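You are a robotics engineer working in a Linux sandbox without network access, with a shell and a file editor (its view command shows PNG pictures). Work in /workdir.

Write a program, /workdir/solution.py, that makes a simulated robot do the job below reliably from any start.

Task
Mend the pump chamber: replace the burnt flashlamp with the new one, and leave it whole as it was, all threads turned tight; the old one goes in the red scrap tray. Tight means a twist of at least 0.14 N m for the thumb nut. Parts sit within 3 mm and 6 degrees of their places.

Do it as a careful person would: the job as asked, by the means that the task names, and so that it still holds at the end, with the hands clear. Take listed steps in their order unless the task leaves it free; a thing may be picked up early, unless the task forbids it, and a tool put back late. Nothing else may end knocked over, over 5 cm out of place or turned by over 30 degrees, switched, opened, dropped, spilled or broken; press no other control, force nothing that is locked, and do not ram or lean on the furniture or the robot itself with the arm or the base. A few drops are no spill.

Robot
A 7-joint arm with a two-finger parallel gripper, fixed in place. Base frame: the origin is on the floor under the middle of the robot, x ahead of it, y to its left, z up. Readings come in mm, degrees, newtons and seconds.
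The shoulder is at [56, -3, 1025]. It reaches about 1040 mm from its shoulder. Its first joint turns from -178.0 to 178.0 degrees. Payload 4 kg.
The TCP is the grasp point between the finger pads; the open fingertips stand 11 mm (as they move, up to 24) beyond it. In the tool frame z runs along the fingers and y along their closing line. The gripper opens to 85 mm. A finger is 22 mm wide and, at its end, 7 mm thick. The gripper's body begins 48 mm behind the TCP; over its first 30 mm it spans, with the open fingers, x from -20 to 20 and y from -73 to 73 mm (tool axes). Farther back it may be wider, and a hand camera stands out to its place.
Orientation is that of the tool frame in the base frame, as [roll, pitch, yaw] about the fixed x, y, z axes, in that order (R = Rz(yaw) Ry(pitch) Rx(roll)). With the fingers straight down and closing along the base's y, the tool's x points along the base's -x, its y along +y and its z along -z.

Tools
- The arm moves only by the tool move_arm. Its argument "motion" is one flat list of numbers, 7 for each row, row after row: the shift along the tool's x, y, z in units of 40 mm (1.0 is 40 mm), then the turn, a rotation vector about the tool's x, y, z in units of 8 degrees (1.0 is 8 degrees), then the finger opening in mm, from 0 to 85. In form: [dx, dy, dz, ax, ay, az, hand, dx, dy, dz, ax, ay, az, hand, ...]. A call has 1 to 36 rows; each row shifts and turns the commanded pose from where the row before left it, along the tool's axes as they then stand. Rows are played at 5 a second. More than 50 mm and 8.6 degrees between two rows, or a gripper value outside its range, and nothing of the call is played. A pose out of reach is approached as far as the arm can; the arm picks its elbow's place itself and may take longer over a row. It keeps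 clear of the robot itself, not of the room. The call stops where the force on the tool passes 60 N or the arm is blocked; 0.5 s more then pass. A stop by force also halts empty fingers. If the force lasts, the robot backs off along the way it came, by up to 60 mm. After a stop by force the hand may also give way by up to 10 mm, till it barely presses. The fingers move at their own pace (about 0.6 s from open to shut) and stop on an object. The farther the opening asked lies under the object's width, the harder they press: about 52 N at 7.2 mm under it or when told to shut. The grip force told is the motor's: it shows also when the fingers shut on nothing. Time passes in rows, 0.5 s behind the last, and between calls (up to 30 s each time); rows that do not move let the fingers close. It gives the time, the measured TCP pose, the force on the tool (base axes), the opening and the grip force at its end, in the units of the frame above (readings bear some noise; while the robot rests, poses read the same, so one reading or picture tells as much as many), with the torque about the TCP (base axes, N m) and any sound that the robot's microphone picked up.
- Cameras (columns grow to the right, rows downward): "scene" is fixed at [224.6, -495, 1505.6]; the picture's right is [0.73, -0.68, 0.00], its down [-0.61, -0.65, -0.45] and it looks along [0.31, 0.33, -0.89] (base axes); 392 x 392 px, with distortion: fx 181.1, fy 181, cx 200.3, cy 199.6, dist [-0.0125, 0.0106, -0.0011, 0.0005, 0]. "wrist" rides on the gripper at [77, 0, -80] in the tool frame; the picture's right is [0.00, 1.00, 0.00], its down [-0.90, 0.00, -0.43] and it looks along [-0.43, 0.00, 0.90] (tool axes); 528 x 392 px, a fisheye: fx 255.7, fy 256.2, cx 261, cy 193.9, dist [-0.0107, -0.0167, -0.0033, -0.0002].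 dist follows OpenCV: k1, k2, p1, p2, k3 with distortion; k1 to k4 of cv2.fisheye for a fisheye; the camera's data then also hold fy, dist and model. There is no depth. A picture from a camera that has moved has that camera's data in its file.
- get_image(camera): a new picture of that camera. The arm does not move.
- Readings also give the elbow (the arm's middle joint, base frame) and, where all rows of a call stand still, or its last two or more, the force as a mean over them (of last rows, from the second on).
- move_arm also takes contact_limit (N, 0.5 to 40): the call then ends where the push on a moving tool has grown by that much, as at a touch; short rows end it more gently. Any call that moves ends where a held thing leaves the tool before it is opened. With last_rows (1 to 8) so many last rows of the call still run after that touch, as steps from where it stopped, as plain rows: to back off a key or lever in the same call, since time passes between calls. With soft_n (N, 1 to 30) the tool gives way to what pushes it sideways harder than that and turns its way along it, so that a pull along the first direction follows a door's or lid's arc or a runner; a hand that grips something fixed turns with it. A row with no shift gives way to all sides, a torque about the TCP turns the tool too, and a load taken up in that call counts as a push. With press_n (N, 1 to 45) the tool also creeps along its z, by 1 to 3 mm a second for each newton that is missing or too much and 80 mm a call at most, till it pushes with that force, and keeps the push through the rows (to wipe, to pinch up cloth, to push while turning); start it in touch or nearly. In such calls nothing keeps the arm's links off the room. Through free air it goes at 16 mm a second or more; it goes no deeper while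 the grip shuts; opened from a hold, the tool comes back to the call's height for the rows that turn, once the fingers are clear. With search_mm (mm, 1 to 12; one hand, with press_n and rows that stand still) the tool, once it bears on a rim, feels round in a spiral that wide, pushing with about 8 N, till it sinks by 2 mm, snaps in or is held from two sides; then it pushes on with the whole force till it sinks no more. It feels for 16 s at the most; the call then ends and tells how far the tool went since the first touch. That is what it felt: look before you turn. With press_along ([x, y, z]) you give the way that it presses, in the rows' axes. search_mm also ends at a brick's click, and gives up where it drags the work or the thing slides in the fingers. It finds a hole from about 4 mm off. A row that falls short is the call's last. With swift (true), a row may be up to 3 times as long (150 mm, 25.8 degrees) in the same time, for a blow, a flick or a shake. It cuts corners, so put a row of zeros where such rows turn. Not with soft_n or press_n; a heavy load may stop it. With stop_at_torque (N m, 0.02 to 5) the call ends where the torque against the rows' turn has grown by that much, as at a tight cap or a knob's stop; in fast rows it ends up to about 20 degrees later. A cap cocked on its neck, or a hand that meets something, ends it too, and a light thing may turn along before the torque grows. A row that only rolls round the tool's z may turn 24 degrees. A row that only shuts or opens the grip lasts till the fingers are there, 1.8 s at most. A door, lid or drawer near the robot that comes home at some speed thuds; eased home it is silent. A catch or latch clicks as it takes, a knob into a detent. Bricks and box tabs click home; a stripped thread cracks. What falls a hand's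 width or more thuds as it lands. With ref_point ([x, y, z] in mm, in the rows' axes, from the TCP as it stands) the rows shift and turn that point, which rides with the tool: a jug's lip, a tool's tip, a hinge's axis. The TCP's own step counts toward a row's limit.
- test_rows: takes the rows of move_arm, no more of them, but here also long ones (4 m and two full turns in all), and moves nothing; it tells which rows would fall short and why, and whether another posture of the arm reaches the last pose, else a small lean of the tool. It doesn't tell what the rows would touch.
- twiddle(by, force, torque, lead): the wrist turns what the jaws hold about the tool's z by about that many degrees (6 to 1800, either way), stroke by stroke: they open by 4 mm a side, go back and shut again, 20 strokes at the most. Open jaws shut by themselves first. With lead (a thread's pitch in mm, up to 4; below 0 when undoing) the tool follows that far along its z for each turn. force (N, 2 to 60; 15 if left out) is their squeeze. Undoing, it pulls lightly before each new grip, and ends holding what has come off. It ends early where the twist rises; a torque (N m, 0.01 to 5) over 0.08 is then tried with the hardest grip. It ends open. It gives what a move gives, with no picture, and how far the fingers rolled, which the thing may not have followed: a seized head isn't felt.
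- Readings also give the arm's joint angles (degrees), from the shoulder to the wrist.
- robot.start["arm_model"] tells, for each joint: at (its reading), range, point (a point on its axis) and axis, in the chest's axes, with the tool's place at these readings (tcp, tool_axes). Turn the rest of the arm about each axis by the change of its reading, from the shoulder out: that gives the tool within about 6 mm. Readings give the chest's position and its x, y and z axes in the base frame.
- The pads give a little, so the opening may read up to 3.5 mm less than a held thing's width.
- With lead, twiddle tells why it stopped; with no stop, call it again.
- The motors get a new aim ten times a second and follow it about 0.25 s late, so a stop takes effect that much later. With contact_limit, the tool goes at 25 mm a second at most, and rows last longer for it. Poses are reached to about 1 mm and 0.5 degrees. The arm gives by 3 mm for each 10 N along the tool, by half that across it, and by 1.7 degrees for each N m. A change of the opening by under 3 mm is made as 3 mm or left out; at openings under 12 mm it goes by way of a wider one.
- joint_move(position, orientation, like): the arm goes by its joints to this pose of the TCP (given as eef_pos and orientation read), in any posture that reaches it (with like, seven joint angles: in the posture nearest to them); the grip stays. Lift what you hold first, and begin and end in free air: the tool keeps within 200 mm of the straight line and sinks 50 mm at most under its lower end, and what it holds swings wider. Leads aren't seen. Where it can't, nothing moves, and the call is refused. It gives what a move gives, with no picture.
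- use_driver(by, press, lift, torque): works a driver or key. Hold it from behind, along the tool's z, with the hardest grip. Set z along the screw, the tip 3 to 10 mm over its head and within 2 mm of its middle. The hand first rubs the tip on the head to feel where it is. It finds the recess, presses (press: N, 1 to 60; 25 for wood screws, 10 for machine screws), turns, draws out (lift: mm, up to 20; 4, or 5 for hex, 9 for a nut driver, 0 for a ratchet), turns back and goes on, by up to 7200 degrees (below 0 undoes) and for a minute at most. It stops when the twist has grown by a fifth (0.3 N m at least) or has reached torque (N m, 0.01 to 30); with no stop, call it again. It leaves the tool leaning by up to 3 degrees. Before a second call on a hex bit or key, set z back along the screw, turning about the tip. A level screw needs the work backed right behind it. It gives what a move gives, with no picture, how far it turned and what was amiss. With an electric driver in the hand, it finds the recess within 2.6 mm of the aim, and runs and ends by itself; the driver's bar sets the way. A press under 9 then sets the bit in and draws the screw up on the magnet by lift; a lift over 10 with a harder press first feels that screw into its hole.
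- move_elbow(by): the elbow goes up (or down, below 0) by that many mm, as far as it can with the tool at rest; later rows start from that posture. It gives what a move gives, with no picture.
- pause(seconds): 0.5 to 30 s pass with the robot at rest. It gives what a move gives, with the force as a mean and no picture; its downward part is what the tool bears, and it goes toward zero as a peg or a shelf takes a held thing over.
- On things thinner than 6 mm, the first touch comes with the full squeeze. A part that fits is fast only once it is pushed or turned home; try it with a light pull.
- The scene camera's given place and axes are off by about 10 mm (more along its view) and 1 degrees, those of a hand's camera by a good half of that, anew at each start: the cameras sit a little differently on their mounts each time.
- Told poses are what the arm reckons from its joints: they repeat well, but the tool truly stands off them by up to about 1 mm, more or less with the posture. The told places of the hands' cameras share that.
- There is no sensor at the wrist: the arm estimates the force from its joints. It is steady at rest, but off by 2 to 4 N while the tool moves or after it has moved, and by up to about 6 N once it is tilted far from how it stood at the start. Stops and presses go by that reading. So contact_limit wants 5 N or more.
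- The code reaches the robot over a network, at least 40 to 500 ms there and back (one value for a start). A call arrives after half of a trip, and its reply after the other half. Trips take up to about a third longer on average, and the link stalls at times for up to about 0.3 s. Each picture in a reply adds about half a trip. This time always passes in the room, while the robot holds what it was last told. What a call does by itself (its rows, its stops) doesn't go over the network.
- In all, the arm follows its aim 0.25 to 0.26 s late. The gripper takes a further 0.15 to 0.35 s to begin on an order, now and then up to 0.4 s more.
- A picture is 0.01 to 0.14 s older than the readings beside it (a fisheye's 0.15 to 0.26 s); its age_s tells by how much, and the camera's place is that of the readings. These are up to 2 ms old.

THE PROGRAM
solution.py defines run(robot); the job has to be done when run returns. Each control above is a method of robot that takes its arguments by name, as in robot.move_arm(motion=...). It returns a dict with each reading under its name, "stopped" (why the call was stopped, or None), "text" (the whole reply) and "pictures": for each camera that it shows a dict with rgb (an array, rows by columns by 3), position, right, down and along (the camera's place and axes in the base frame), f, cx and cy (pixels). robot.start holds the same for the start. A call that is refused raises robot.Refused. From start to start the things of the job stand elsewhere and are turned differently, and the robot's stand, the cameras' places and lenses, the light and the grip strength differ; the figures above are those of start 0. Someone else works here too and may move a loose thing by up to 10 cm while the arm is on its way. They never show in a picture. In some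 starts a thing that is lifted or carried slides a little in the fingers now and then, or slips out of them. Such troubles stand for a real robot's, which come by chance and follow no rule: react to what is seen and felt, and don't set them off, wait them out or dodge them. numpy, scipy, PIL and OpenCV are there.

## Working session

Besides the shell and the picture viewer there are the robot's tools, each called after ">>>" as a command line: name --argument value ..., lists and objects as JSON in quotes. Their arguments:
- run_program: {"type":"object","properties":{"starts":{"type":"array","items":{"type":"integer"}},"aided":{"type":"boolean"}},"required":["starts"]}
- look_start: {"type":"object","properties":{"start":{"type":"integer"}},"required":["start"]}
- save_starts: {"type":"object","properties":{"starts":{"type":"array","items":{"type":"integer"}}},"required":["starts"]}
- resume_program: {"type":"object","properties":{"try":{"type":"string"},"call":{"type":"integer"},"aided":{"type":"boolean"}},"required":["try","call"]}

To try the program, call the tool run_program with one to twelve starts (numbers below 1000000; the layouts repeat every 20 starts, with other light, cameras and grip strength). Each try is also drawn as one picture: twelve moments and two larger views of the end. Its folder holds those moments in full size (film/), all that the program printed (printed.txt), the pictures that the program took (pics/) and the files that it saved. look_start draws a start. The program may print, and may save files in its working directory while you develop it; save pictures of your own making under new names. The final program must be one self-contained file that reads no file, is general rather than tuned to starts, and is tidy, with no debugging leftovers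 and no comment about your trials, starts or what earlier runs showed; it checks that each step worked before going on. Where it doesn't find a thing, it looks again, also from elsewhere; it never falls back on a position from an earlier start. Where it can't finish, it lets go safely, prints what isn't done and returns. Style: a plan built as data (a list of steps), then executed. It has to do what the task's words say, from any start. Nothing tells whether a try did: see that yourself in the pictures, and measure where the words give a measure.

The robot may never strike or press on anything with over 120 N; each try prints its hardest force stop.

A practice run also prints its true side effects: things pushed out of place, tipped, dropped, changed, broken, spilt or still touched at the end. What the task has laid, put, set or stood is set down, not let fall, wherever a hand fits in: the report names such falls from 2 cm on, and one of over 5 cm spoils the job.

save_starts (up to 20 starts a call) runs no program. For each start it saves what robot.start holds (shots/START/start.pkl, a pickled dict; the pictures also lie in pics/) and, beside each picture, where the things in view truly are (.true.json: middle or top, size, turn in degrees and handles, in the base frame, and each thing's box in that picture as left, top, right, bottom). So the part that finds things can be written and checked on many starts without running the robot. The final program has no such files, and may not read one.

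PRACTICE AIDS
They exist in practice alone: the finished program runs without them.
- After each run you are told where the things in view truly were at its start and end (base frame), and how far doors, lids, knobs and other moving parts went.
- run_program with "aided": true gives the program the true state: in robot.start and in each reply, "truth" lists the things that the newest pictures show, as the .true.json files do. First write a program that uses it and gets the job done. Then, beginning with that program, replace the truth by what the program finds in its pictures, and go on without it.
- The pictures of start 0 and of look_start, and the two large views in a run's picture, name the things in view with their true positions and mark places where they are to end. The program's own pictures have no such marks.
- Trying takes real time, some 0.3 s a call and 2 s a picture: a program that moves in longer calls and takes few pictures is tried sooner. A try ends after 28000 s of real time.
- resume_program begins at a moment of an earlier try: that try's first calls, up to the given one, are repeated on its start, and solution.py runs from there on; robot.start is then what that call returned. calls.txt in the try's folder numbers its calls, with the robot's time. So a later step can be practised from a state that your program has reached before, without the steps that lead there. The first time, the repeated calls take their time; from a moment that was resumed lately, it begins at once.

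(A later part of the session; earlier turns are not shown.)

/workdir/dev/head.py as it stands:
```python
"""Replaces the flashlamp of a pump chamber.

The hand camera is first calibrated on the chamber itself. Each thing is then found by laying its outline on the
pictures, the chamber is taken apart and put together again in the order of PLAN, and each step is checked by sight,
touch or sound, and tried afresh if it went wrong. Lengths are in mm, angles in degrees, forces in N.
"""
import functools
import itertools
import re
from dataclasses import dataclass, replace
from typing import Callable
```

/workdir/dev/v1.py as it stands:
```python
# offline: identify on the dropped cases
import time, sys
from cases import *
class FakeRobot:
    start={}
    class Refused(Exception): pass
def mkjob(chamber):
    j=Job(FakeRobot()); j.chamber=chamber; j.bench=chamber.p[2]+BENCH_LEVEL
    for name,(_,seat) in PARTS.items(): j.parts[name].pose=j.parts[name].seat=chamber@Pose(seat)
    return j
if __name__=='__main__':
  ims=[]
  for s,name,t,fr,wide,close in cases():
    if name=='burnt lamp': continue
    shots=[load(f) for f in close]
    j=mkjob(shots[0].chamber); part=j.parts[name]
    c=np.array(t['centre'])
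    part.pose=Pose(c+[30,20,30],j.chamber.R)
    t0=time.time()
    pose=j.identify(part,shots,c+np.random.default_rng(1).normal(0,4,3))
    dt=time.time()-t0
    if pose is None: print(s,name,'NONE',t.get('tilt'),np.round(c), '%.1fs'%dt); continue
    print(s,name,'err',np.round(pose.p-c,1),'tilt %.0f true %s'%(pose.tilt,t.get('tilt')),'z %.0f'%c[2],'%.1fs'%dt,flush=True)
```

```bash
cd /workdir; sed -n 760,1205p dev/job.py
```

```text
        """
        shots = [self.arm.look()]
        pose, share = fit(shots, part.solids, part.pose, part.kind.level_sigma(part.pose, 4, 3), reaches)
        there = share > SEEN - 0.06 * len(part.misses[:3]) and np.linalg.norm(pose.p - part.pose.p) < 10
        if there:
            part.pose = pose
        if neighbours:
            self.take_stock(shots, part)
        return there and not any(other.lost for other in self.parts.values())

    def check_load(self):
        """Makes sure that the part is still held, and follows it if it has slid in the fingers."""
        kind = self.held.kind
        if self.arm.width < self.grasp.squeeze + 2:
            raise Dropped("it is no longer in the fingers")
        if not self.grasp.plain:
            return
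        expected = self.arm.tool @ self.in_hand
        sigma = (1.5, 0.1, 0.4, 0, 0.3, 0) if kind in LAMPS else (1, 0.1, 3, 0, 3, 0)
        pose, share = fit([self.arm.look()], kind.solids, expected, kind.sigma(*sigma), (12, 6, 3, 1.5))
        slide = expected.step_to(pose)
        if share > SEEN and (np.linalg.norm(slide[:3]) > 1.2 or abs(slide[4]) > 2):
            self.in_hand = self.arm.tool.inverse() @ pose

    def is_seated(self, part, slack=2.0):
        """Looks whether a part lies in its seat; if it seems not to, once more from further along."""
        kind, shots = part.kind, []
        sigma = kind.sigma(1, 1, 1, 0, 0.5, 1) if kind in LAMPS else kind.sigma(0.7, 1, 3, 2, 2, 1)
        for along in (0, 45):
            self.travel(within_reach(part.seat @ Pose([along, 0, kind.grip + 50], DOWN)))
            shots.append(self.arm.look())
            pose, share = fit(shots, kind.solids, part.seat, sigma)
            if share > 0.35 and np.abs(part.seat.local(pose.p)).max() < slack and pose.tilt < 3:
                part.pose = part.seat
                return True
        return False

    # Room

    def obstacles(self, without=None):
        groups = (self.chamber, FIXTURES), (self.tray, TRAY_WALLS), (self.parts["new lamp"].home, LAMP_REST)
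        blocks = [Block(pose @ Pose([x, y, 0]), length, width, BENCH_LEVEL, top)
                  for pose, group in groups if pose for x, y, length, width, top in group]
        return blocks + [body_block(part.kind, part.pose) for part in self.parts.values() if part is not without]

    def relief(self, margin, without=None, floor=0):
        return Relief(self.obstacles(without), margin, self.chamber.p, self.bench + floor)

    def room(self, part):
        return Room(self.obstacles(part), self.chamber.p, self.bench)

    def off_limits(self):
        """Where nothing is to be set down."""
        return self.bad_spots + [body_block(TRAY, self.tray), Block(self.parts["new lamp"].home, 172, 52, -30)]

    def righting(self, part):
        return Righting(part, self.room(part), self.obstacles(part) + self.off_limits(), self.chamber)

    def free_spot(self, part):
        """The nearest place on the bench where a part and the hand round it are well clear of everything, if any."""
        kind, lamp, cover = part.kind, self.parts["new lamp"], self.parts["cover"]
        length, width, height = kind.size
        (x0, x1), (y0, y1) = BENCH
        x, y = (v.ravel() for v in np.meshgrid(np.arange(x0 + length / 2, x1 - length / 2, 3.0),
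                                               np.arange(y1 - width / 2, y0 + width / 2, -3.0)))
        spots = Pose(self.chamber.place(np.c_[x, y, np.full(len(x), BENCH_LEVEL + height / 2)]), self.chamber.R)
        standing = self.obstacles(part)
        wanted = self.off_limits() + hand_blocks(NEW_LAMP, lamp.pose) + hand_blocks(OLD_LAMP, self.tray)
        room = self.free_spot(cover) if kind is NUT and cover.in_chamber else None
        if room:
            wanted += [body_block(COVER, room), sight_block(COVER, room)] + hand_blocks(COVER, room)
        gap = np.minimum(least_gap(hand_blocks(kind, spots) + [sight_block(kind, spots)], standing),
                         least_gap([body_block(kind, spots)], standing + wanted) - 5)
        stretch = overreach(Pose(spots.p + [0, 0, kind.grip + 50], DOWN))
        if kind is COVER:
            cost = np.hypot(0.3 * x, y1 - y)
        else:
            along = -170 if kind is NUT else self.chamber.local(part.seat.p)[0]
            cost = np.hypot(0.8 * (x - along), y) + 2 * np.maximum(np.maximum(x - x1, y - y1) + 45, 0)
        cost += 10 * np.maximum(12 - gap, 0) + np.maximum(stretch + 80, 0) + 1e5 * ((gap < 2) | (stretch > 0))
        return Pose(spots.p[cost.argmin()], spots.R) if cost.min() < 1e5 else None

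    # Picking up

    def ways_round(self, kind, pose):
        """A lamp's pose turned, the least first, so that the hand over it is within reach and the range of its roll."""
        if not 20 < (pose.yaw - bearing(pose.p)) % 360 <= 200:
            pose = pose.nudged([0, 0, 0, 0, 0, 180])
        leaned = [pose.nudged([0, 0, 0, lean, 0, 0]) for lean in sorted(range(-30, 31, 2), key=abs)]
        return [way for way in leaned if overreach((way @ kind.plain_grasp().pose).raised(45)) < 0] or [pose]

    def choose_grasp(self, part):
        """The plain grasp if the part stands upright with room for the hand, else the first of those that right it."""
        kind, room = part.kind, self.room(part)

        def cost(pose, grasp):
            return room.crowding(pose @ grasp.pose, grasp.opening) + grasp.risk + part.doubt(grasp, pose)

        if kind in LAMPS:
            ways = self.ways_round(kind, part.pose)
            grasps = [replace(kind.plain_grasp(along=along), opening=opening)
                      for along in (0, 18, -18, 36, -36) for opening in (kind.opening, 19)]
            part.pose, grasp = (ways[0], grasps[0]) if part.in_chamber else min(
                itertools.product(ways, grasps), key=lambda option: cost(*option) + option[0].tilt / 15)
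            return grasp
        if part.in_chamber:
            return kind.plain_grasp()
        for angle in (0, 45, -45, 90, 135, 180) if kind is NUT else (0, 180):
            in_range = 15 < (part.pose.yaw + angle - bearing(part.pose.p)) % 360 < 345
            if part.pose.tilt < 4 and in_range and cost(part.pose, kind.plain_grasp(angle)) < Room.BLOCKED:
                if kind is NUT:
                    part.pose, angle = part.pose.nudged([0, 0, 0, 0, 0, angle]), 0
                return kind.plain_grasp(angle)
        return self.righting(part).first_grasp()

    def slide_free(self, part):
        """Slides a part along the bench under the shut fingertips. Tells whether there was more room to be had."""
        lying = body_block(part.kind, part.pose).low < self.bench + 3
        slide = lying and best_slide(part, self.room(part), self.obstacles(part), self.chamber)
        if not slide:
            return False
        tool, shifts = slide
        self.travel(tool.raised(25), 0)
        part.lost = True
        if self.arm.sink(self.arm.tool.p[2] - fingertip(0) - self.bench - 4, 6):
            self.arm.drag(shifts, 8)
        self.arm.go(Pose([*self.arm.tool.p[:2], tool.p[2] + 25], tool.R), step=10)
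        return True

    def approach(self, part, grasp):
        """Brings the open fingers round a part, looking at it on the way. Tells whether it is between them."""
        def backed_off(distance):
            return part.pose @ grasp.pose @ Pose([0, 0, -distance])

        self.travel(within_reach(backed_off(grasp.depth + 35)), grasp.opening)
        if not self.confirm(part, neighbours=not part.misses):
            return False
        if not self.arm.go(backed_off(grasp.depth), step=5, contact_limit=9) and self.confirm(part):
            self.arm.go(backed_off(0), step=5, contact_limit=9)
            if self.confirm(part, (5, 2, 1.5)) and np.linalg.norm(self.arm.tool.p - backed_off(0).p) < 3:
                return True
        self.arm.go(self.arm.tool @ Pose([0, 0, -grasp.depth]), step=10)
        return False

    def unscrew(self, part):
        force = 30
        for _ in range(8):
            stopped, _ = self.arm.twiddle(by=-1800, force=force, lead=-THREAD_PITCH)
            if "come off" in stopped:
                self.arm.opening = part.kind.squeeze
                return
            if stopped:
                force = 60
        raise Trouble(f"the {part.name} does not come off")

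    def pick_up(self, part, grasp):
        """Shuts the fingers on the part that is between them, frees it and lifts it a little."""
        kind, in_chamber = part.kind, part.in_chamber
        if not part.handled and part.home:
            part.home = kind.laid_flat(part.pose, part.pose.p[2] - kind.size[2] / 2)
        elif not part.handled and np.linalg.norm(part.pose.p - part.seat.p) < 3:
            part.seat.p[:2] = part.pose.p[:2]       # the seat as the camera sees it from the gripping pose
        part.handled = True
        if kind is NUT and in_chamber:
            self.unscrew(part)
            in_hand, sigma = grasp.pose.inverse(), (1, 0.5, 3, 0, 0, 0)
        else:
            self.arm.set_fingers(grasp.squeeze)
            in_hand = (self.arm.tool.inverse() @ part.pose).squared_to(np.array([0.0, 1.0, 0.0]))
            in_hand.p[1], sigma = 0, (1.5, 1, 0.2, 0, 0, 0.1)
        if not max(grasp.width - 4, grasp.squeeze + 2) < self.arm.width < grasp.width + 2.5:
            part.lost, part.misses = True, (*part.misses, self.arm.tool)
            self.arm.set_fingers(grasp.opening)
            self.arm.go(self.arm.tool @ Pose([0, 0, -grasp.depth]), step=10)
            raise Trouble(f"the fingers did not close on the {part.name}")
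        if grasp.plain:
            tool = self.arm.tool
            pose, share = fit([self.arm.look()], kind.solids, tool @ in_hand, kind.sigma(*sigma), (6, 3, 2, 1.5))
            in_hand = tool.inverse() @ pose if share > SEEN else in_hand
        self.held, self.grasp, self.in_hand, part.misses = part, grasp, in_hand, ()
        self.arm.go(self.arm.tool.raised(10 + in_chamber * kind.entry), step=6)

    def reach_for(self, part):
        """One try at taking a part, or else at getting it to where the hand has room round it."""
        for other in self.parts.values():
            if other.lost:
                self.search(other)
        grasp = self.choose_grasp(part)
        aim = part.pose @ grasp.pose
        cramped = self.room(part).crowding(aim, grasp.opening) > Room.CRAMPED or part.pose.tilt < 4 and not grasp.plain
        if cramped and self.slide_free(part):
            return
        if self.approach(part, grasp):
            self.pick_up(part, grasp)
        else:
            part.lost, part.misses = True, (*part.misses, aim)

    def fetch(self, part):
        """Takes a part in the plain grasp, wherever it is and however it lies, unless it is so held already."""
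        for _ in range(10):
            if self.held is part and self.grasp.plain:
                return
            if self.held:
                self.set_aside()
            self.reach_for(part)
        raise Trouble(f"the fingers do not get round the {part.name}")

    # Setting down

    def lower_onto(self, pose):
        """Lowers the held part until it bears. Gives how far over the pose that is."""
        height = self.arm.tool.p[2] - self.tool_for(pose).p[2]
        if not self.arm.sink(height + 10, 6 if self.grasp.plain and self.held.kind is not COVER else 8):
            self.check_load()
            raise Trouble(f"nothing bears the {self.held.name} there")
        return self.arm.tool.p[2] - self.tool_for(pose).p[2]

    def let_go(self, opening=None):
        """Opens the fingers and draws them back off the part."""
        self.held.pose, self.held = self.arm.tool @ self.in_hand, None
        self.arm.set_fingers(opening or self.grasp.opening)
        self.arm.go(self.arm.tool @ Pose([0, 0, -self.grasp.depth - 4]), step=10)

    def set_down(self, pose, opening=None):
        """Sets the held part down on a level place, unless something is in the way there."""
        part = self.held
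        self.cross_to(self.tool_for(pose))
        self.check_load()
        if self.arm.go(self.tool_for(pose, 8), step=5, contact_limit=8) or self.lower_onto(pose) > 7:
            self.bad_spots.append(body_block(part.kind, pose))
            self.arm.go(self.arm.tool.raised(12), step=6)
            raise Trouble(f"something is in the way of the {part.name}")
        if part.kind in LAMPS and pose.tilt > 3:
            self.arm.go(self.arm.tool.raised(2))
        self.let_go(opening)
        part.pose = Pose([*part.pose.p[:2], pose.p[2]], part.pose.squared_to(UP).R)

    def set_aside(self):
        """Sets the held part down out of the way; one that had fallen over, a step nearer to standing upright."""
        part = self.held
        if not self.grasp.plain:
            self.set_down(self.righting(part).place_for(replace(self.grasp, pose=self.in_hand.inverse())))
            part.lost = part.pose.p[2] < self.bench + 35    # seen afresh, unless it is too tall to look at from above
            return
        place = self.ways_round(part.kind, part.home)[0] if part.home else self.free_spot(part)
        if not place:
            raise Trouble(f"there is no room for the {part.name}")
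        self.set_down(place)
        if not self.confirm(part):
            self.search(part)

    def insert(self, seat):
        """Lowers the held part into a seat; where it bears too early, lifts it and tries a little to the side."""
        part, kind = self.held, self.held.kind
        self.cross_to(self.tool_for(seat, kind.entry + 10))
        for nudge in NUDGES:
            self.check_load()
            aim = seat @ Pose([*(nudge if kind in LAMPS else nudge[::-1]), 0])
            if not self.arm.go(self.tool_for(aim, kind.gate + 3), step=3, contact_limit=7):
                self.arm.line_up(self.tool_for(aim, kind.gate + 3))
                if self.lower_onto(aim) < (4 if kind is CLIP else 2.8):
                    return
            height = self.arm.tool.p[2] - self.tool_for(seat).p[2]
            self.arm.go(self.arm.tool.raised(max(6, kind.gate + 5 - height)), step=5)
        self.arm.go(self.tool_for(seat, kind.entry + 15), step=6)
        raise Trouble(f"the {part.name} does not go into its seat")

    def press_home(self, part, snaps):
        """Presses on a clip with the shut fingertips until it is heard to snap."""
        over = part.seat @ Pose([0, 0, part.kind.size[2] / 2 + fingertip(0) + 4], DOWN)
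        self.arm.set_fingers(0)
        self.arm.go(over, step=5)
        for force in (20, 30, 40, 45):
            self.arm.play([np.zeros(6)] * 10, press_n=force)
            if self.arm.snaps > snaps:
                break
        self.arm.go(over.raised(15), step=5)
        if self.arm.snaps == snaps:
            raise Trouble(f"the {part.name} does not snap in")

    def screw_down(self, part):
        """Turns the held nut until it stands the torque twice over without going on."""
        part.pose, self.held, refusals = part.seat, None, 0
        for _ in range(10):
            stopped, rolled = self.arm.twiddle(by=1800, force=30, lead=THREAD_PITCH, torque=NUT_TORQUE)
            refusals = refusals + 1 if "torque" in stopped or "too hard" in stopped else 0
            if refusals > 1 and (rolled < 30 or refusals > 2):
                break
        self.arm.set_fingers(part.kind.opening)
        self.arm.go(self.arm.tool.raised(35), step=10)
        if refusals < 2:
            raise Trouble(f"the {part.name} does not come tight")

    # The steps

    def spot_chamber(self):
        """A first, rough pose of the chamber, by the label on its cover."""
        for x, y in ((440, -20), (400, -280), (400, 240), (600, -20), (280, -20)):
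            self.arm.swing_to([x, y, 1185])
            shots = [self.arm.look()]
            for guess in seek(shots, (85, 28, 24), YELLOW.mask, shots[0].camera.p, 300, range(880, 1020, 12))[:3]:
                pose, share = fit(shots, COVER.solids, guess, [10, 10, 20, 0, 0, 8], (10, 5, 3, 1.5))
                if share > SEEN:
                    return pose.nudged([0, 0, 0, 0, 0, 180 * (pose.local(SHOULDER)[1] < 0)]), shots
        raise Trouble("the chamber is nowhere to be seen")

    def measure_chamber(self, _):
        """Finds the chamber, and from views all round it both its pose and the camera's seat on its mount."""
        self.arm.mount[:] = 0
        chamber, shots = self.spot_chamber()
        for position, roll, lean in CALIBRATION_VIEWS + WORKING_VIEWS:
            self.arm.go(within_reach(chamber @ Pose(position, hand_axes(roll, lean))))
            shots.append(self.arm.look())
            chamber, share = fit(shots, SHUT_CHAMBER, chamber, [10, 10, 10, 0, 0, 3], (20, 10, 4, 1.5), calibrate=True)
        chamber, share = fit(shots[1:], SHUT_CHAMBER, chamber, [10, 10, 10, 0, 0, 3], (3, 2, 1.5), calibrate=True)
        if share < 0.6:
            raise Trouble("the views of the chamber do not agree")
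        self.chamber, _ = fit(shots[-len(WORKING_VIEWS):], SHUT_CHAMBER, chamber, [1, 1, 0, 0, 0, 0.3], (2, 1.5))
        self.bench = self.chamber.p[2] + BENCH_LEVEL
        for name, (_, seat) in PARTS.items():
            self.parts[name].pose = self.parts[name].seat = self.chamber @ Pose(seat)
        self.parts["new lamp"].seat = self.parts["burnt lamp"].seat

    def find_on_bench(self, kind, levels, name):
        for centre in ((-190, 70, 0), (190, 70, 0), (-190, -200, 0)):
            pose = self.find_level(kind, self.chamber.place(centre), 300, levels)
            if pose:
                return pose
        raise Trouble(f"the {name} is nowhere to be seen")

    def find_tray(self, _=None):
        self.tray = self.find_on_bench(TRAY, [self.bench + TRAY.size[2] / 2], "scrap tray")

    def find_new_lamp(self, part):
        part.pose = part.home = self.find_on_bench(NEW_LAMP, [self.bench + REST_HEIGHT + 6], part.name)

    def take_off(self, part):
        self.fetch(part)
        self.set_aside()

    def scrap(self, part):
        """Lays a lamp in the tray, wherever that stands by now."""
        self.fetch(part)
        for _ in range(3):
            bed = self.ways_round(part.kind, part.kind.laid_flat(self.tray, self.bench + TRAY_FLOOR))[0]
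            self.cross_to(self.tool_for(bed, 35))
            pose, share = fit([self.arm.look()], TRAY.solids, self.tray, [5, 5, 0.5, 0, 0, 3], (12, 6, 3, 1.5))
            if share > 0.3 and np.linalg.norm(pose.p - self.tray.p) < 10:
                break
            self.find_tray()
        self.set_down(bed, opening=19)
        if not self.in_tray(part, self.confirm(part, (12, 6, 3, 1.5))):
            raise Trouble(f"the {part.name} is not in the tray")

    def in_tray(self, part, just_seen=False):
        if not just_seen:
            self.find_tray()
            self.search(part)
        ends = part.pose.place([[-77, 0, 0], [77, 0, 0]])
        return self.over_tray(ends) and ends[:, 2].max() < self.bench + TRAY.size[2]

    def put_on(self, part):
        """Seats a part and makes it fast. After a failed try it is set aside and gripped afresh."""
        if self.held:
            self.set_aside()
        self.fetch(part)
        snaps = self.arm.snaps
        self.insert(part.seat.raised(THREAD_LENGTH * (part.kind is NUT)))
        if part.kind is NUT:
            self.screw_down(part)
        else:
            self.let_go()
        if part.kind is CLIP and self.is_seated(part, slack=3.5):
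            self.press_home(part, snaps)
        elif not self.is_seated(part):
            part.lost = True
            raise Trouble(f"the {part.name} does not lie in its seat")

    def check_scrap(self, part):
        if self.held or not self.in_tray(part):
            self.scrap(part)

    def withdraw(self, _=None):
        self.view_from_above(self.chamber.place([0, 150, 0]), 250)

    # Carrying out a plan

    def attempt(self, action, part):
        """Does one step, afresh after trouble. Gives the last trouble if it never worked."""
        for _ in range(6):
            try:
                return action(self, part)
            except Trouble as trouble:
                last = trouble
                if isinstance(trouble, Dropped) and self.held:
                    self.held.pose, self.held.lost = self.arm.tool @ self.in_hand, True
                    self.held = None
        return last

    def put_down_here(self, _):
        if self.held:
            self.arm.sink(self.arm.tool.p[2] - self.bench, 8)
            self.let_go()

    def give_up(self):
        """Sets down what is held and gets the hand clear."""
        if self.held:
            self.attempt(lambda job, _: job.held and job.set_aside(), None)
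        if self.held:
            self.attempt(Job.put_down_here, None)
        if self.bench:
            self.attempt(Job.withdraw, None)


PLAN = [
    ("measure the chamber", Job.measure_chamber, None),
    ("find the scrap tray", Job.find_tray, None),
    ("find the {}", Job.find_new_lamp, "new lamp"),
    ("unscrew the {}", Job.take_off, "right nut"),
    ("unscrew the {}", Job.take_off, "left nut"),
    ("lift off the {}", Job.take_off, "cover"),
    ("lift off the {}", Job.take_off, "hood"),
    ("pull off the {}", Job.take_off, "left clip"),
    ("pull off the {}", Job.take_off, "right clip"),
    ("lay the {} in the scrap tray", Job.scrap, "burnt lamp"),
    ("lay the {} in the chamber", Job.put_on, "new lamp"),
    ("snap on the {}", Job.put_on, "right clip"),
    ("snap on the {}", Job.put_on, "left clip"),
    ("put on the {}", Job.put_on, "hood"),
    ("put on the {}", Job.put_on, "cover"),
    ("screw the {} tight", Job.put_on, "left nut"),
    ("screw the {} tight", Job.put_on, "right nut"),
    ("see that the {} is still in the tray", Job.check_scrap, "burnt lamp"),
    ("take the hand away", Job.withdraw, None),
]


def run(robot):
    job = Job(robot)
    for index, (_, action, name) in enumerate(PLAN):
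        trouble = job.attempt(action, job.parts.get(name))
        if trouble:
            job.give_up()
            print(f"Stopped, as {trouble}. Not done:", "; ".join(words.format(n) for words, _, n in PLAN[index:]))
            return
    print("The flashlamp is replaced, the chamber is whole and the burnt lamp lies in the scrap tray.")
```

```bash
cd /workdir; cat dev/probe.py; cat dev/build.sh; cat dev/sm.sh; cat dev/drop.py; ls; ls tries 2>/dev/null | tail -30; df -h . | tail -1
```

```text
# ======== dev instrumentation (never in the final program)
import pickle as _pk, sys as _sys, traceback as _tb
_LOG = open('log.txt', 'w')
def log(*a): print(*a, file=_LOG, flush=True)
def _f(v, n=1): return '[' + ' '.join('%.*f' % (n, x) for x in np.ravel(v)) + ']'
def _who(skip=('call', 'play', 'look', '_call', '_look', '_fit', '<listcomp>', '<lambda>', 'attempt', '_attempt', 'run', '_run', '<module>')):
    f = _sys._getframe(1); out = []
    while f and f.f_code.co_name != 'attempt':
        if f.f_code.co_name not in skip and not f.f_code.co_name.startswith('_'): out.append(f.f_code.co_name)
        f = f.f_back
    return '.'.join(out[::-1][-4:])
_S = {'n': 0, 'step': '', 'job': None, 'seen': set()}
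_call0 = Arm.call
def _call(self, control, **kw):
    try: return _call0(self, control, **kw)
    finally:
        r = self.reply
        extra = [l[:160] for l in r['text'].split('\n') if not l.startswith(('clock','eef_pos','orientation','contact_force','torque:','grip_width','grasp_force','joint angles','elbow','chest','joints allow','mean force','stopped'))]
        log('   ', _who(), r['clock'], _f(r['eef_pos']), _f(r['orientation']), 'F', _f(r['contact_force'], 0), 'w', r['grip_width'], r['grasp_force'], (r['stopped'] or '')[:90], extra or '')
Arm.call = _call
def _look(self):
    rep = dict(self.robot.get_image(camera='wrist')); rep['arm'] = {k: v for k, v in self.reply.items() if k != 'pictures'}
    rep['mount'] = self.mount.copy(); j = _S['job']; _S['n'] += 1
    if j.chamber: rep['chamber'] = (j.chamber.p, j.chamber.R)
    name = '%03d_%s_%s' % (_S['n'], _S['step'], _who().replace('.', '-'))
    _pk.dump(rep, open(name + '.pkl', 'wb')); log('  pic', name)
    for t in rep.get('truth', []):
        st = (t['name'], tuple(t.get('centre', t.get('top'))), t.get('yaw'), t.get('tilt'))
        if st not in _S['seen']: _S['seen'].add(st); log('        truth', st)
    sh = Shot(rep['pictures']['wrist'], self.mount, self.tool, self.width); sh.truth = rep.get('truth', [])
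    return sh
Arm.look = _look
_fit0 = fit
def fit(shots, solids, guess, *a, **kw):
    pose, share = _fit0(shots, solids, guess, *a, **kw)
    log('  fit', _who(), 'share %.2f' % share, 'step', _f(guess.step_to(pose)), 'at', _f(pose.p), 'yaw %.1f' % pose.yaw, _f(shots[0].mount, 2) if kw.get('calibrate') else '')
    return pose, share
_lower0 = Job.lower_onto
def _lower(self, pose):
    h = _lower0(self, pose); e = pose.local((self.arm.tool @ self.in_hand).p); e2 = self.held.seat.local((self.arm.tool @ self.in_hand).p)
    log('  TOUCH', _S['step'], 'h %.1f' % h, 'off aim', _f(e[:2]), 'off seat', _f(e2[:2]) if abs(e2[:2]).max() < 9 else '-'); return h
Job.lower_onto = _lower
_attempt0 = Job.attempt
def _attempt(self, action, part):
    _S['job'] = self; _S['step'] = action.__name__.strip('<>') + ('-' + part.name.replace(' ', '') if part else '')
    log('=== STEP', _S['step'])
    def _act(job, p):
        try: return action(job, p)
        except Trouble as t: log('!!! TROUBLE', _S['step'], t); _S['troubles'] = _S.get('troubles', 0) + 1; raise
    return _attempt0(self, _act, part)
Job.attempt = _attempt
_run0 = run
def run(robot):
    try: _run0(robot); log('END')
    except Exception: log('CRASH', _tb.format_exc()); raise
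#!/bin/bash
# build.sh [dev]
cd /workdir/dev
cat head.py eye.py job.py > ../solution.py
cp ../solution.py sol.py
[ "$1" = dev ] && cat probe.py >> ../solution.py
python -m py_compile ../solution.py && wc -l ../solution.py; rm -rf ../__pycache__
#!/bin/bash
# summary of a run number
for d in /workdir/runs/$1_start*; do
  echo "## ${d##*/} $(grep -c '^  pic' $d/log.txt) pics; $(tail -1 $d/log.txt | cut -c1-80)"
  grep -E "TOUCH put_on" $d/log.txt | sed 's/put_on-//' | awk '{if($2!=p){printf "%s%s:", (p?" | ":"   "), $2; p=$2}; printf " %s", $4} END{print ""}'
  grep -E "TROUBLE|CRASH" $d/log.txt | cut -c1-140 | uniq -c
  grep -E "^  fit .*search" $d/log.txt | awk '{print $2}' | sed 's/.search.*//' | uniq | tr '\n' ' ' | sed 's/^/   searches: /'; echo
done

# ---- dev: drop every part instead of setting it aside, then photograph it
_rng = None
_NAMES = {'left nut': 'nut', 'right nut': 'nut', 'cover': 'cover', 'hood': 'hood', 'left clip': 'clip', 'right clip': 'clip', 'burnt lamp': 'burnt'}
def _drop(self):
    global _rng
    if _rng is None: _rng = np.random.default_rng(int(abs(self.arm.mount[0]) * 1e6))
    part = self.held; kind = part.kind
    try: spot = self.free_spot(part)
    except Trouble: spot = self.chamber @ Pose([0, 100, -30])
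    q = self.chamber.local(spot.p); q[1] = min(q[1], 120); q[0] = min(q[0], 70)
    near = _rng.random() < (0.35 if kind in (CLIP, HOOD, COVER) else 0.0)
    if near: q[:2] = _rng.uniform(-60, 60), _rng.uniform(40, 65)
    spot = Pose(self.chamber.place(q), spot.R)
    t = self.tool_for(spot)
    lean = [_rng.uniform(-60, 60), _rng.uniform(-15, 15) if kind is COVER else _rng.uniform(-25, 50), 0]
    if kind is OLD_LAMP: lean = [0, 0, 0]
    t = Pose([*t.p[:2], self.bench + 170], t.R @ turn([0, 0, _rng.uniform(-20, 20)]))
    self.travel(within_reach(t)); t = within_reach(Pose(t.p, t.R @ turn(lean))); self.arm.go(t)
    dz = _rng.uniform(30, 60) if kind is not OLD_LAMP else _rng.uniform(0, 120)
    self.arm.go(t.raised(-dz), step=5, contact_limit=8)
    where = self.arm.tool @ self.in_hand
    log('DROP', part.name, 'near', near, 'lean', _f(lean), 'centre over bench %.0f' % (where.p[2] - self.bench))
    self.held = None
    try: self.arm.set_fingers(85)
    except Trouble: pass
    self.arm.go(self.arm.tool.raised(50))
    _S['step'] = 'wide-' + part.name.replace(' ', '')
    shots = [self.view_from_above(self.chamber.place(self.chamber.local(where.p) + np.r_[side, 0] * 140), 186) for side in ((0.4, 0), (-0.4, 0), (0, 0.5), (0, -0.5))]
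    others = [o.pose.p for o in self.parts.values() if o.kind is kind and o is not part]
    ts = [t for s in shots for t in s.truth if _NAMES[part.name] in t['name'] and 'centre' in t and all(np.linalg.norm(np.array(t['centre']) - o) > 12 for o in others)]
    if not ts: log('GONE', part.name); part.pose = Pose([0, 900, 0]); return
    t = ts[0]; part.pose = Pose(t['centre'], yawed(t['yaw'])); log('LIES', part.name, t, 'from', _f(where.p))
    _S['step'] = 'close-' + part.name.replace(' ', '')
    c = part.pose.p + _rng.normal(0, 6, 3)
    for roll in (45, 135, 225, 315):
        axes = hand_axes(bearing(c) + roll)
        self.travel(within_reach(Pose([*(c + 35 * axes[:, 0])[:2], max(self.bench + 136, c[2] + 90)], axes)))
        self.arm.look()
Job.set_aside = _drop
PLAN[9] = ('drop {}', Job.take_off, 'burnt lamp'); del PLAN[10:]
all_scene.png
all_wrist.png
dev
m.png
m2.png
m_clip.png
m_cover.png
m_hood.png
m_nut.png
pics
runs
shots
solution.py
start0
/dev/vda        252G  8.4G   73G  11% /
```

```bash
cd /workdir; cat dev/v3.py dev/v5.py dev/lay.py
```

```text
from lay import *
def play(j,p,verbose=False):
    """simulate the fetch decisions without a robot"""
    steps=[]
    try:
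        for it in range(8):
            t0=time.time()
            g=j.choose_grasp(p)
            cr=j.room(p).crowding(p.pose@g.pose,g.opening)
            if cr>Room.CRAMPED or p.pose.tilt<4 and not g.plain:
                sl=best_slide(p,j.room(p),j.obstacles(p),j.chamber); sl=sl and (sl[0],sl[1].sum(0))
                if sl:
                    p.pose=Pose(p.pose.p+sl[1],p.pose.R); steps.append('slide(c%.1f) %s'%(cr,np.round(sl[1]@j.chamber.R)[:2])); continue
            if g.plain: steps.append('plain %.1f'%cr); break
            R=j.righting(p); q=R.place_for(g); c2=R.room.crowding(q@g.pose,g.opening)
            tool=p.pose@g.pose
            steps.append('[c%.1f r%.1f o%d lean%.0f ->%.1f]'%(cr,g.risk,g.opening,np.degrees(np.arccos(min(1,-tool.R[2,2]))),c2)+(' %.0fs'%(time.time()-t0) if verbose else '')); p.pose=q
        else: steps.append('LOOP')
    except Trouble as t: steps.append('X '+str(t))
    return ' '.join(steps)
if __name__=='__main__':
    j=layout(17); park(j,4); j.parts['hood'].pose=Pose([570,-8,j.bench+20],j.chamber.R); park_=None
    p=j.parts['left clip']
    for rot in ([90,0,0],[-90,0,0],[0,90,0]):
        j=layout(17); park(j,4); j.parts['hood'].pose=Pose([570,-8,j.bench+20],j.chamber.R); p=j.parts['left clip']
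        p.pose=CLIP.laid_flat(Pose([604,-12,0],yawed(-162)@turn(rot)),j.bench); print(77,play(j,p,True),flush=True)
    j=layout(19); park(j,4); j.parts['hood'].pose=Pose([480,35,j.bench+20],j.chamber.R); p=j.parts['left clip']
    p.pose=CLIP.laid_flat(Pose([505,104,0],yawed(-115)),j.bench); print(79,np.round(j.chamber.local(p.pose.p)),play(j,p,True))
from v3 import *
rng=np.random.default_rng(int(sys.argv[1]))
for it in range(int(sys.argv[2])):
    n=rng.integers(20); name,upto=[("left nut",2),("cover",3),("hood",4),("left clip",5),("right clip",6),("right clip",6)][it%6]
    j=layout(n); park(j,upto); p=j.parts[name]; kind=p.kind
    rot=[[0,0,0],[90,0,0],[0,90,0],[180,0,0]][rng.integers(4 if kind is not COVER else 2)*(1 if kind is not COVER else 3)] if kind is not COVER else [[90,0,0],[180,0,0]][rng.integers(2)]
    for _ in range(2000):
        t=rng.random(); c=p.seat.p*(1-t)+p.pose.p*t+rng.normal(0,30,3)
        pose=kind.laid_flat(Pose(c,yawed(rng.uniform(0,360) if kind is not COVER else j.chamber.yaw+rng.uniform(-20,20))@turn(rot)),j.bench)
        if least_gap([body_block(kind,pose)],j.obstacles(p))>0.5 and j.chamber.local(pose.p)[1]<185: break
    p.pose=pose
    print(n,name,rot,np.round(j.chamber.local(pose.p)[:2]),'gap %.0f'%least_gap([body_block(kind,pose)],j.obstacles(p)),play(j,p),flush=True)
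import json,time,sys
from v1 import *
def layout(n):
    d=json.load(open(f'/workdir/shots/{n}/pics/000_scene.true.json'))
    d=d['things'] if isinstance(d,dict) else d
    d2=json.load(open(f'/workdir/shots/{n}/pics/000_wrist.true.json')); d2=d2['things'] if isinstance(d2,dict) else d2
    T={t['name']:t for t in d+d2}
    if 'scrap tray' not in T and 'red scrap tray' in T: r=T['red scrap tray']; T['scrap tray']={'centre':[*r['top'][:2],911],'yaw':r['yaw']}
    if 'scrap tray' not in T or 'new flashlamp' not in T or 'chamber cover' not in T: return None
    c=T['chamber cover']; ch=Pose(c['centre'],yawed(c['yaw']))
    if ch.local(SHOULDER)[1]<0: ch=ch.nudged([0,0,0,0,0,180])
    j=mkjob(ch); j.parts['new lamp'].seat=j.parts['burnt lamp'].seat
    t=T['scrap tray']; j.tray=Pose(t['centre'],yawed(t['yaw']))
    l=T['new flashlamp']; p=j.parts['new lamp']; p.pose=p.home=Pose(l['centre'],yawed(l['yaw']))
    return j
ORDER=["right nut","left nut","cover","hood","left clip","right clip"]
def park(j,upto=6):
    for n in ORDER[:upto]:
        p=j.parts[n]; p.pose=j.free_spot(p)
if __name__=='__main__':
  for k in (NUT,COVER,HOOD,CLIP): print(k.size,len(square_grasps(k)))
  for n in range(20):
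    j=layout(n)
    if j is None: print(n,'-'); continue
    park(j)
    out=[]
    for name in ORDER[::-1]:
        p=j.parts[name]; t0=time.time(); g=j.choose_grasp(p); out.append('%s:%s'%(name.replace(' ',''),'plain' if g.plain else 'OTHER')+' '+str(np.round(j.chamber.local(p.pose.p)[:2]).astype(int)))
        p.pose=p.seat
    print(n,np.round(j.chamber.p[:2]),*out,flush=True)
```

```bash
cd /workdir; dev/build.sh dev
```

```text
1700 ../solution.py
```

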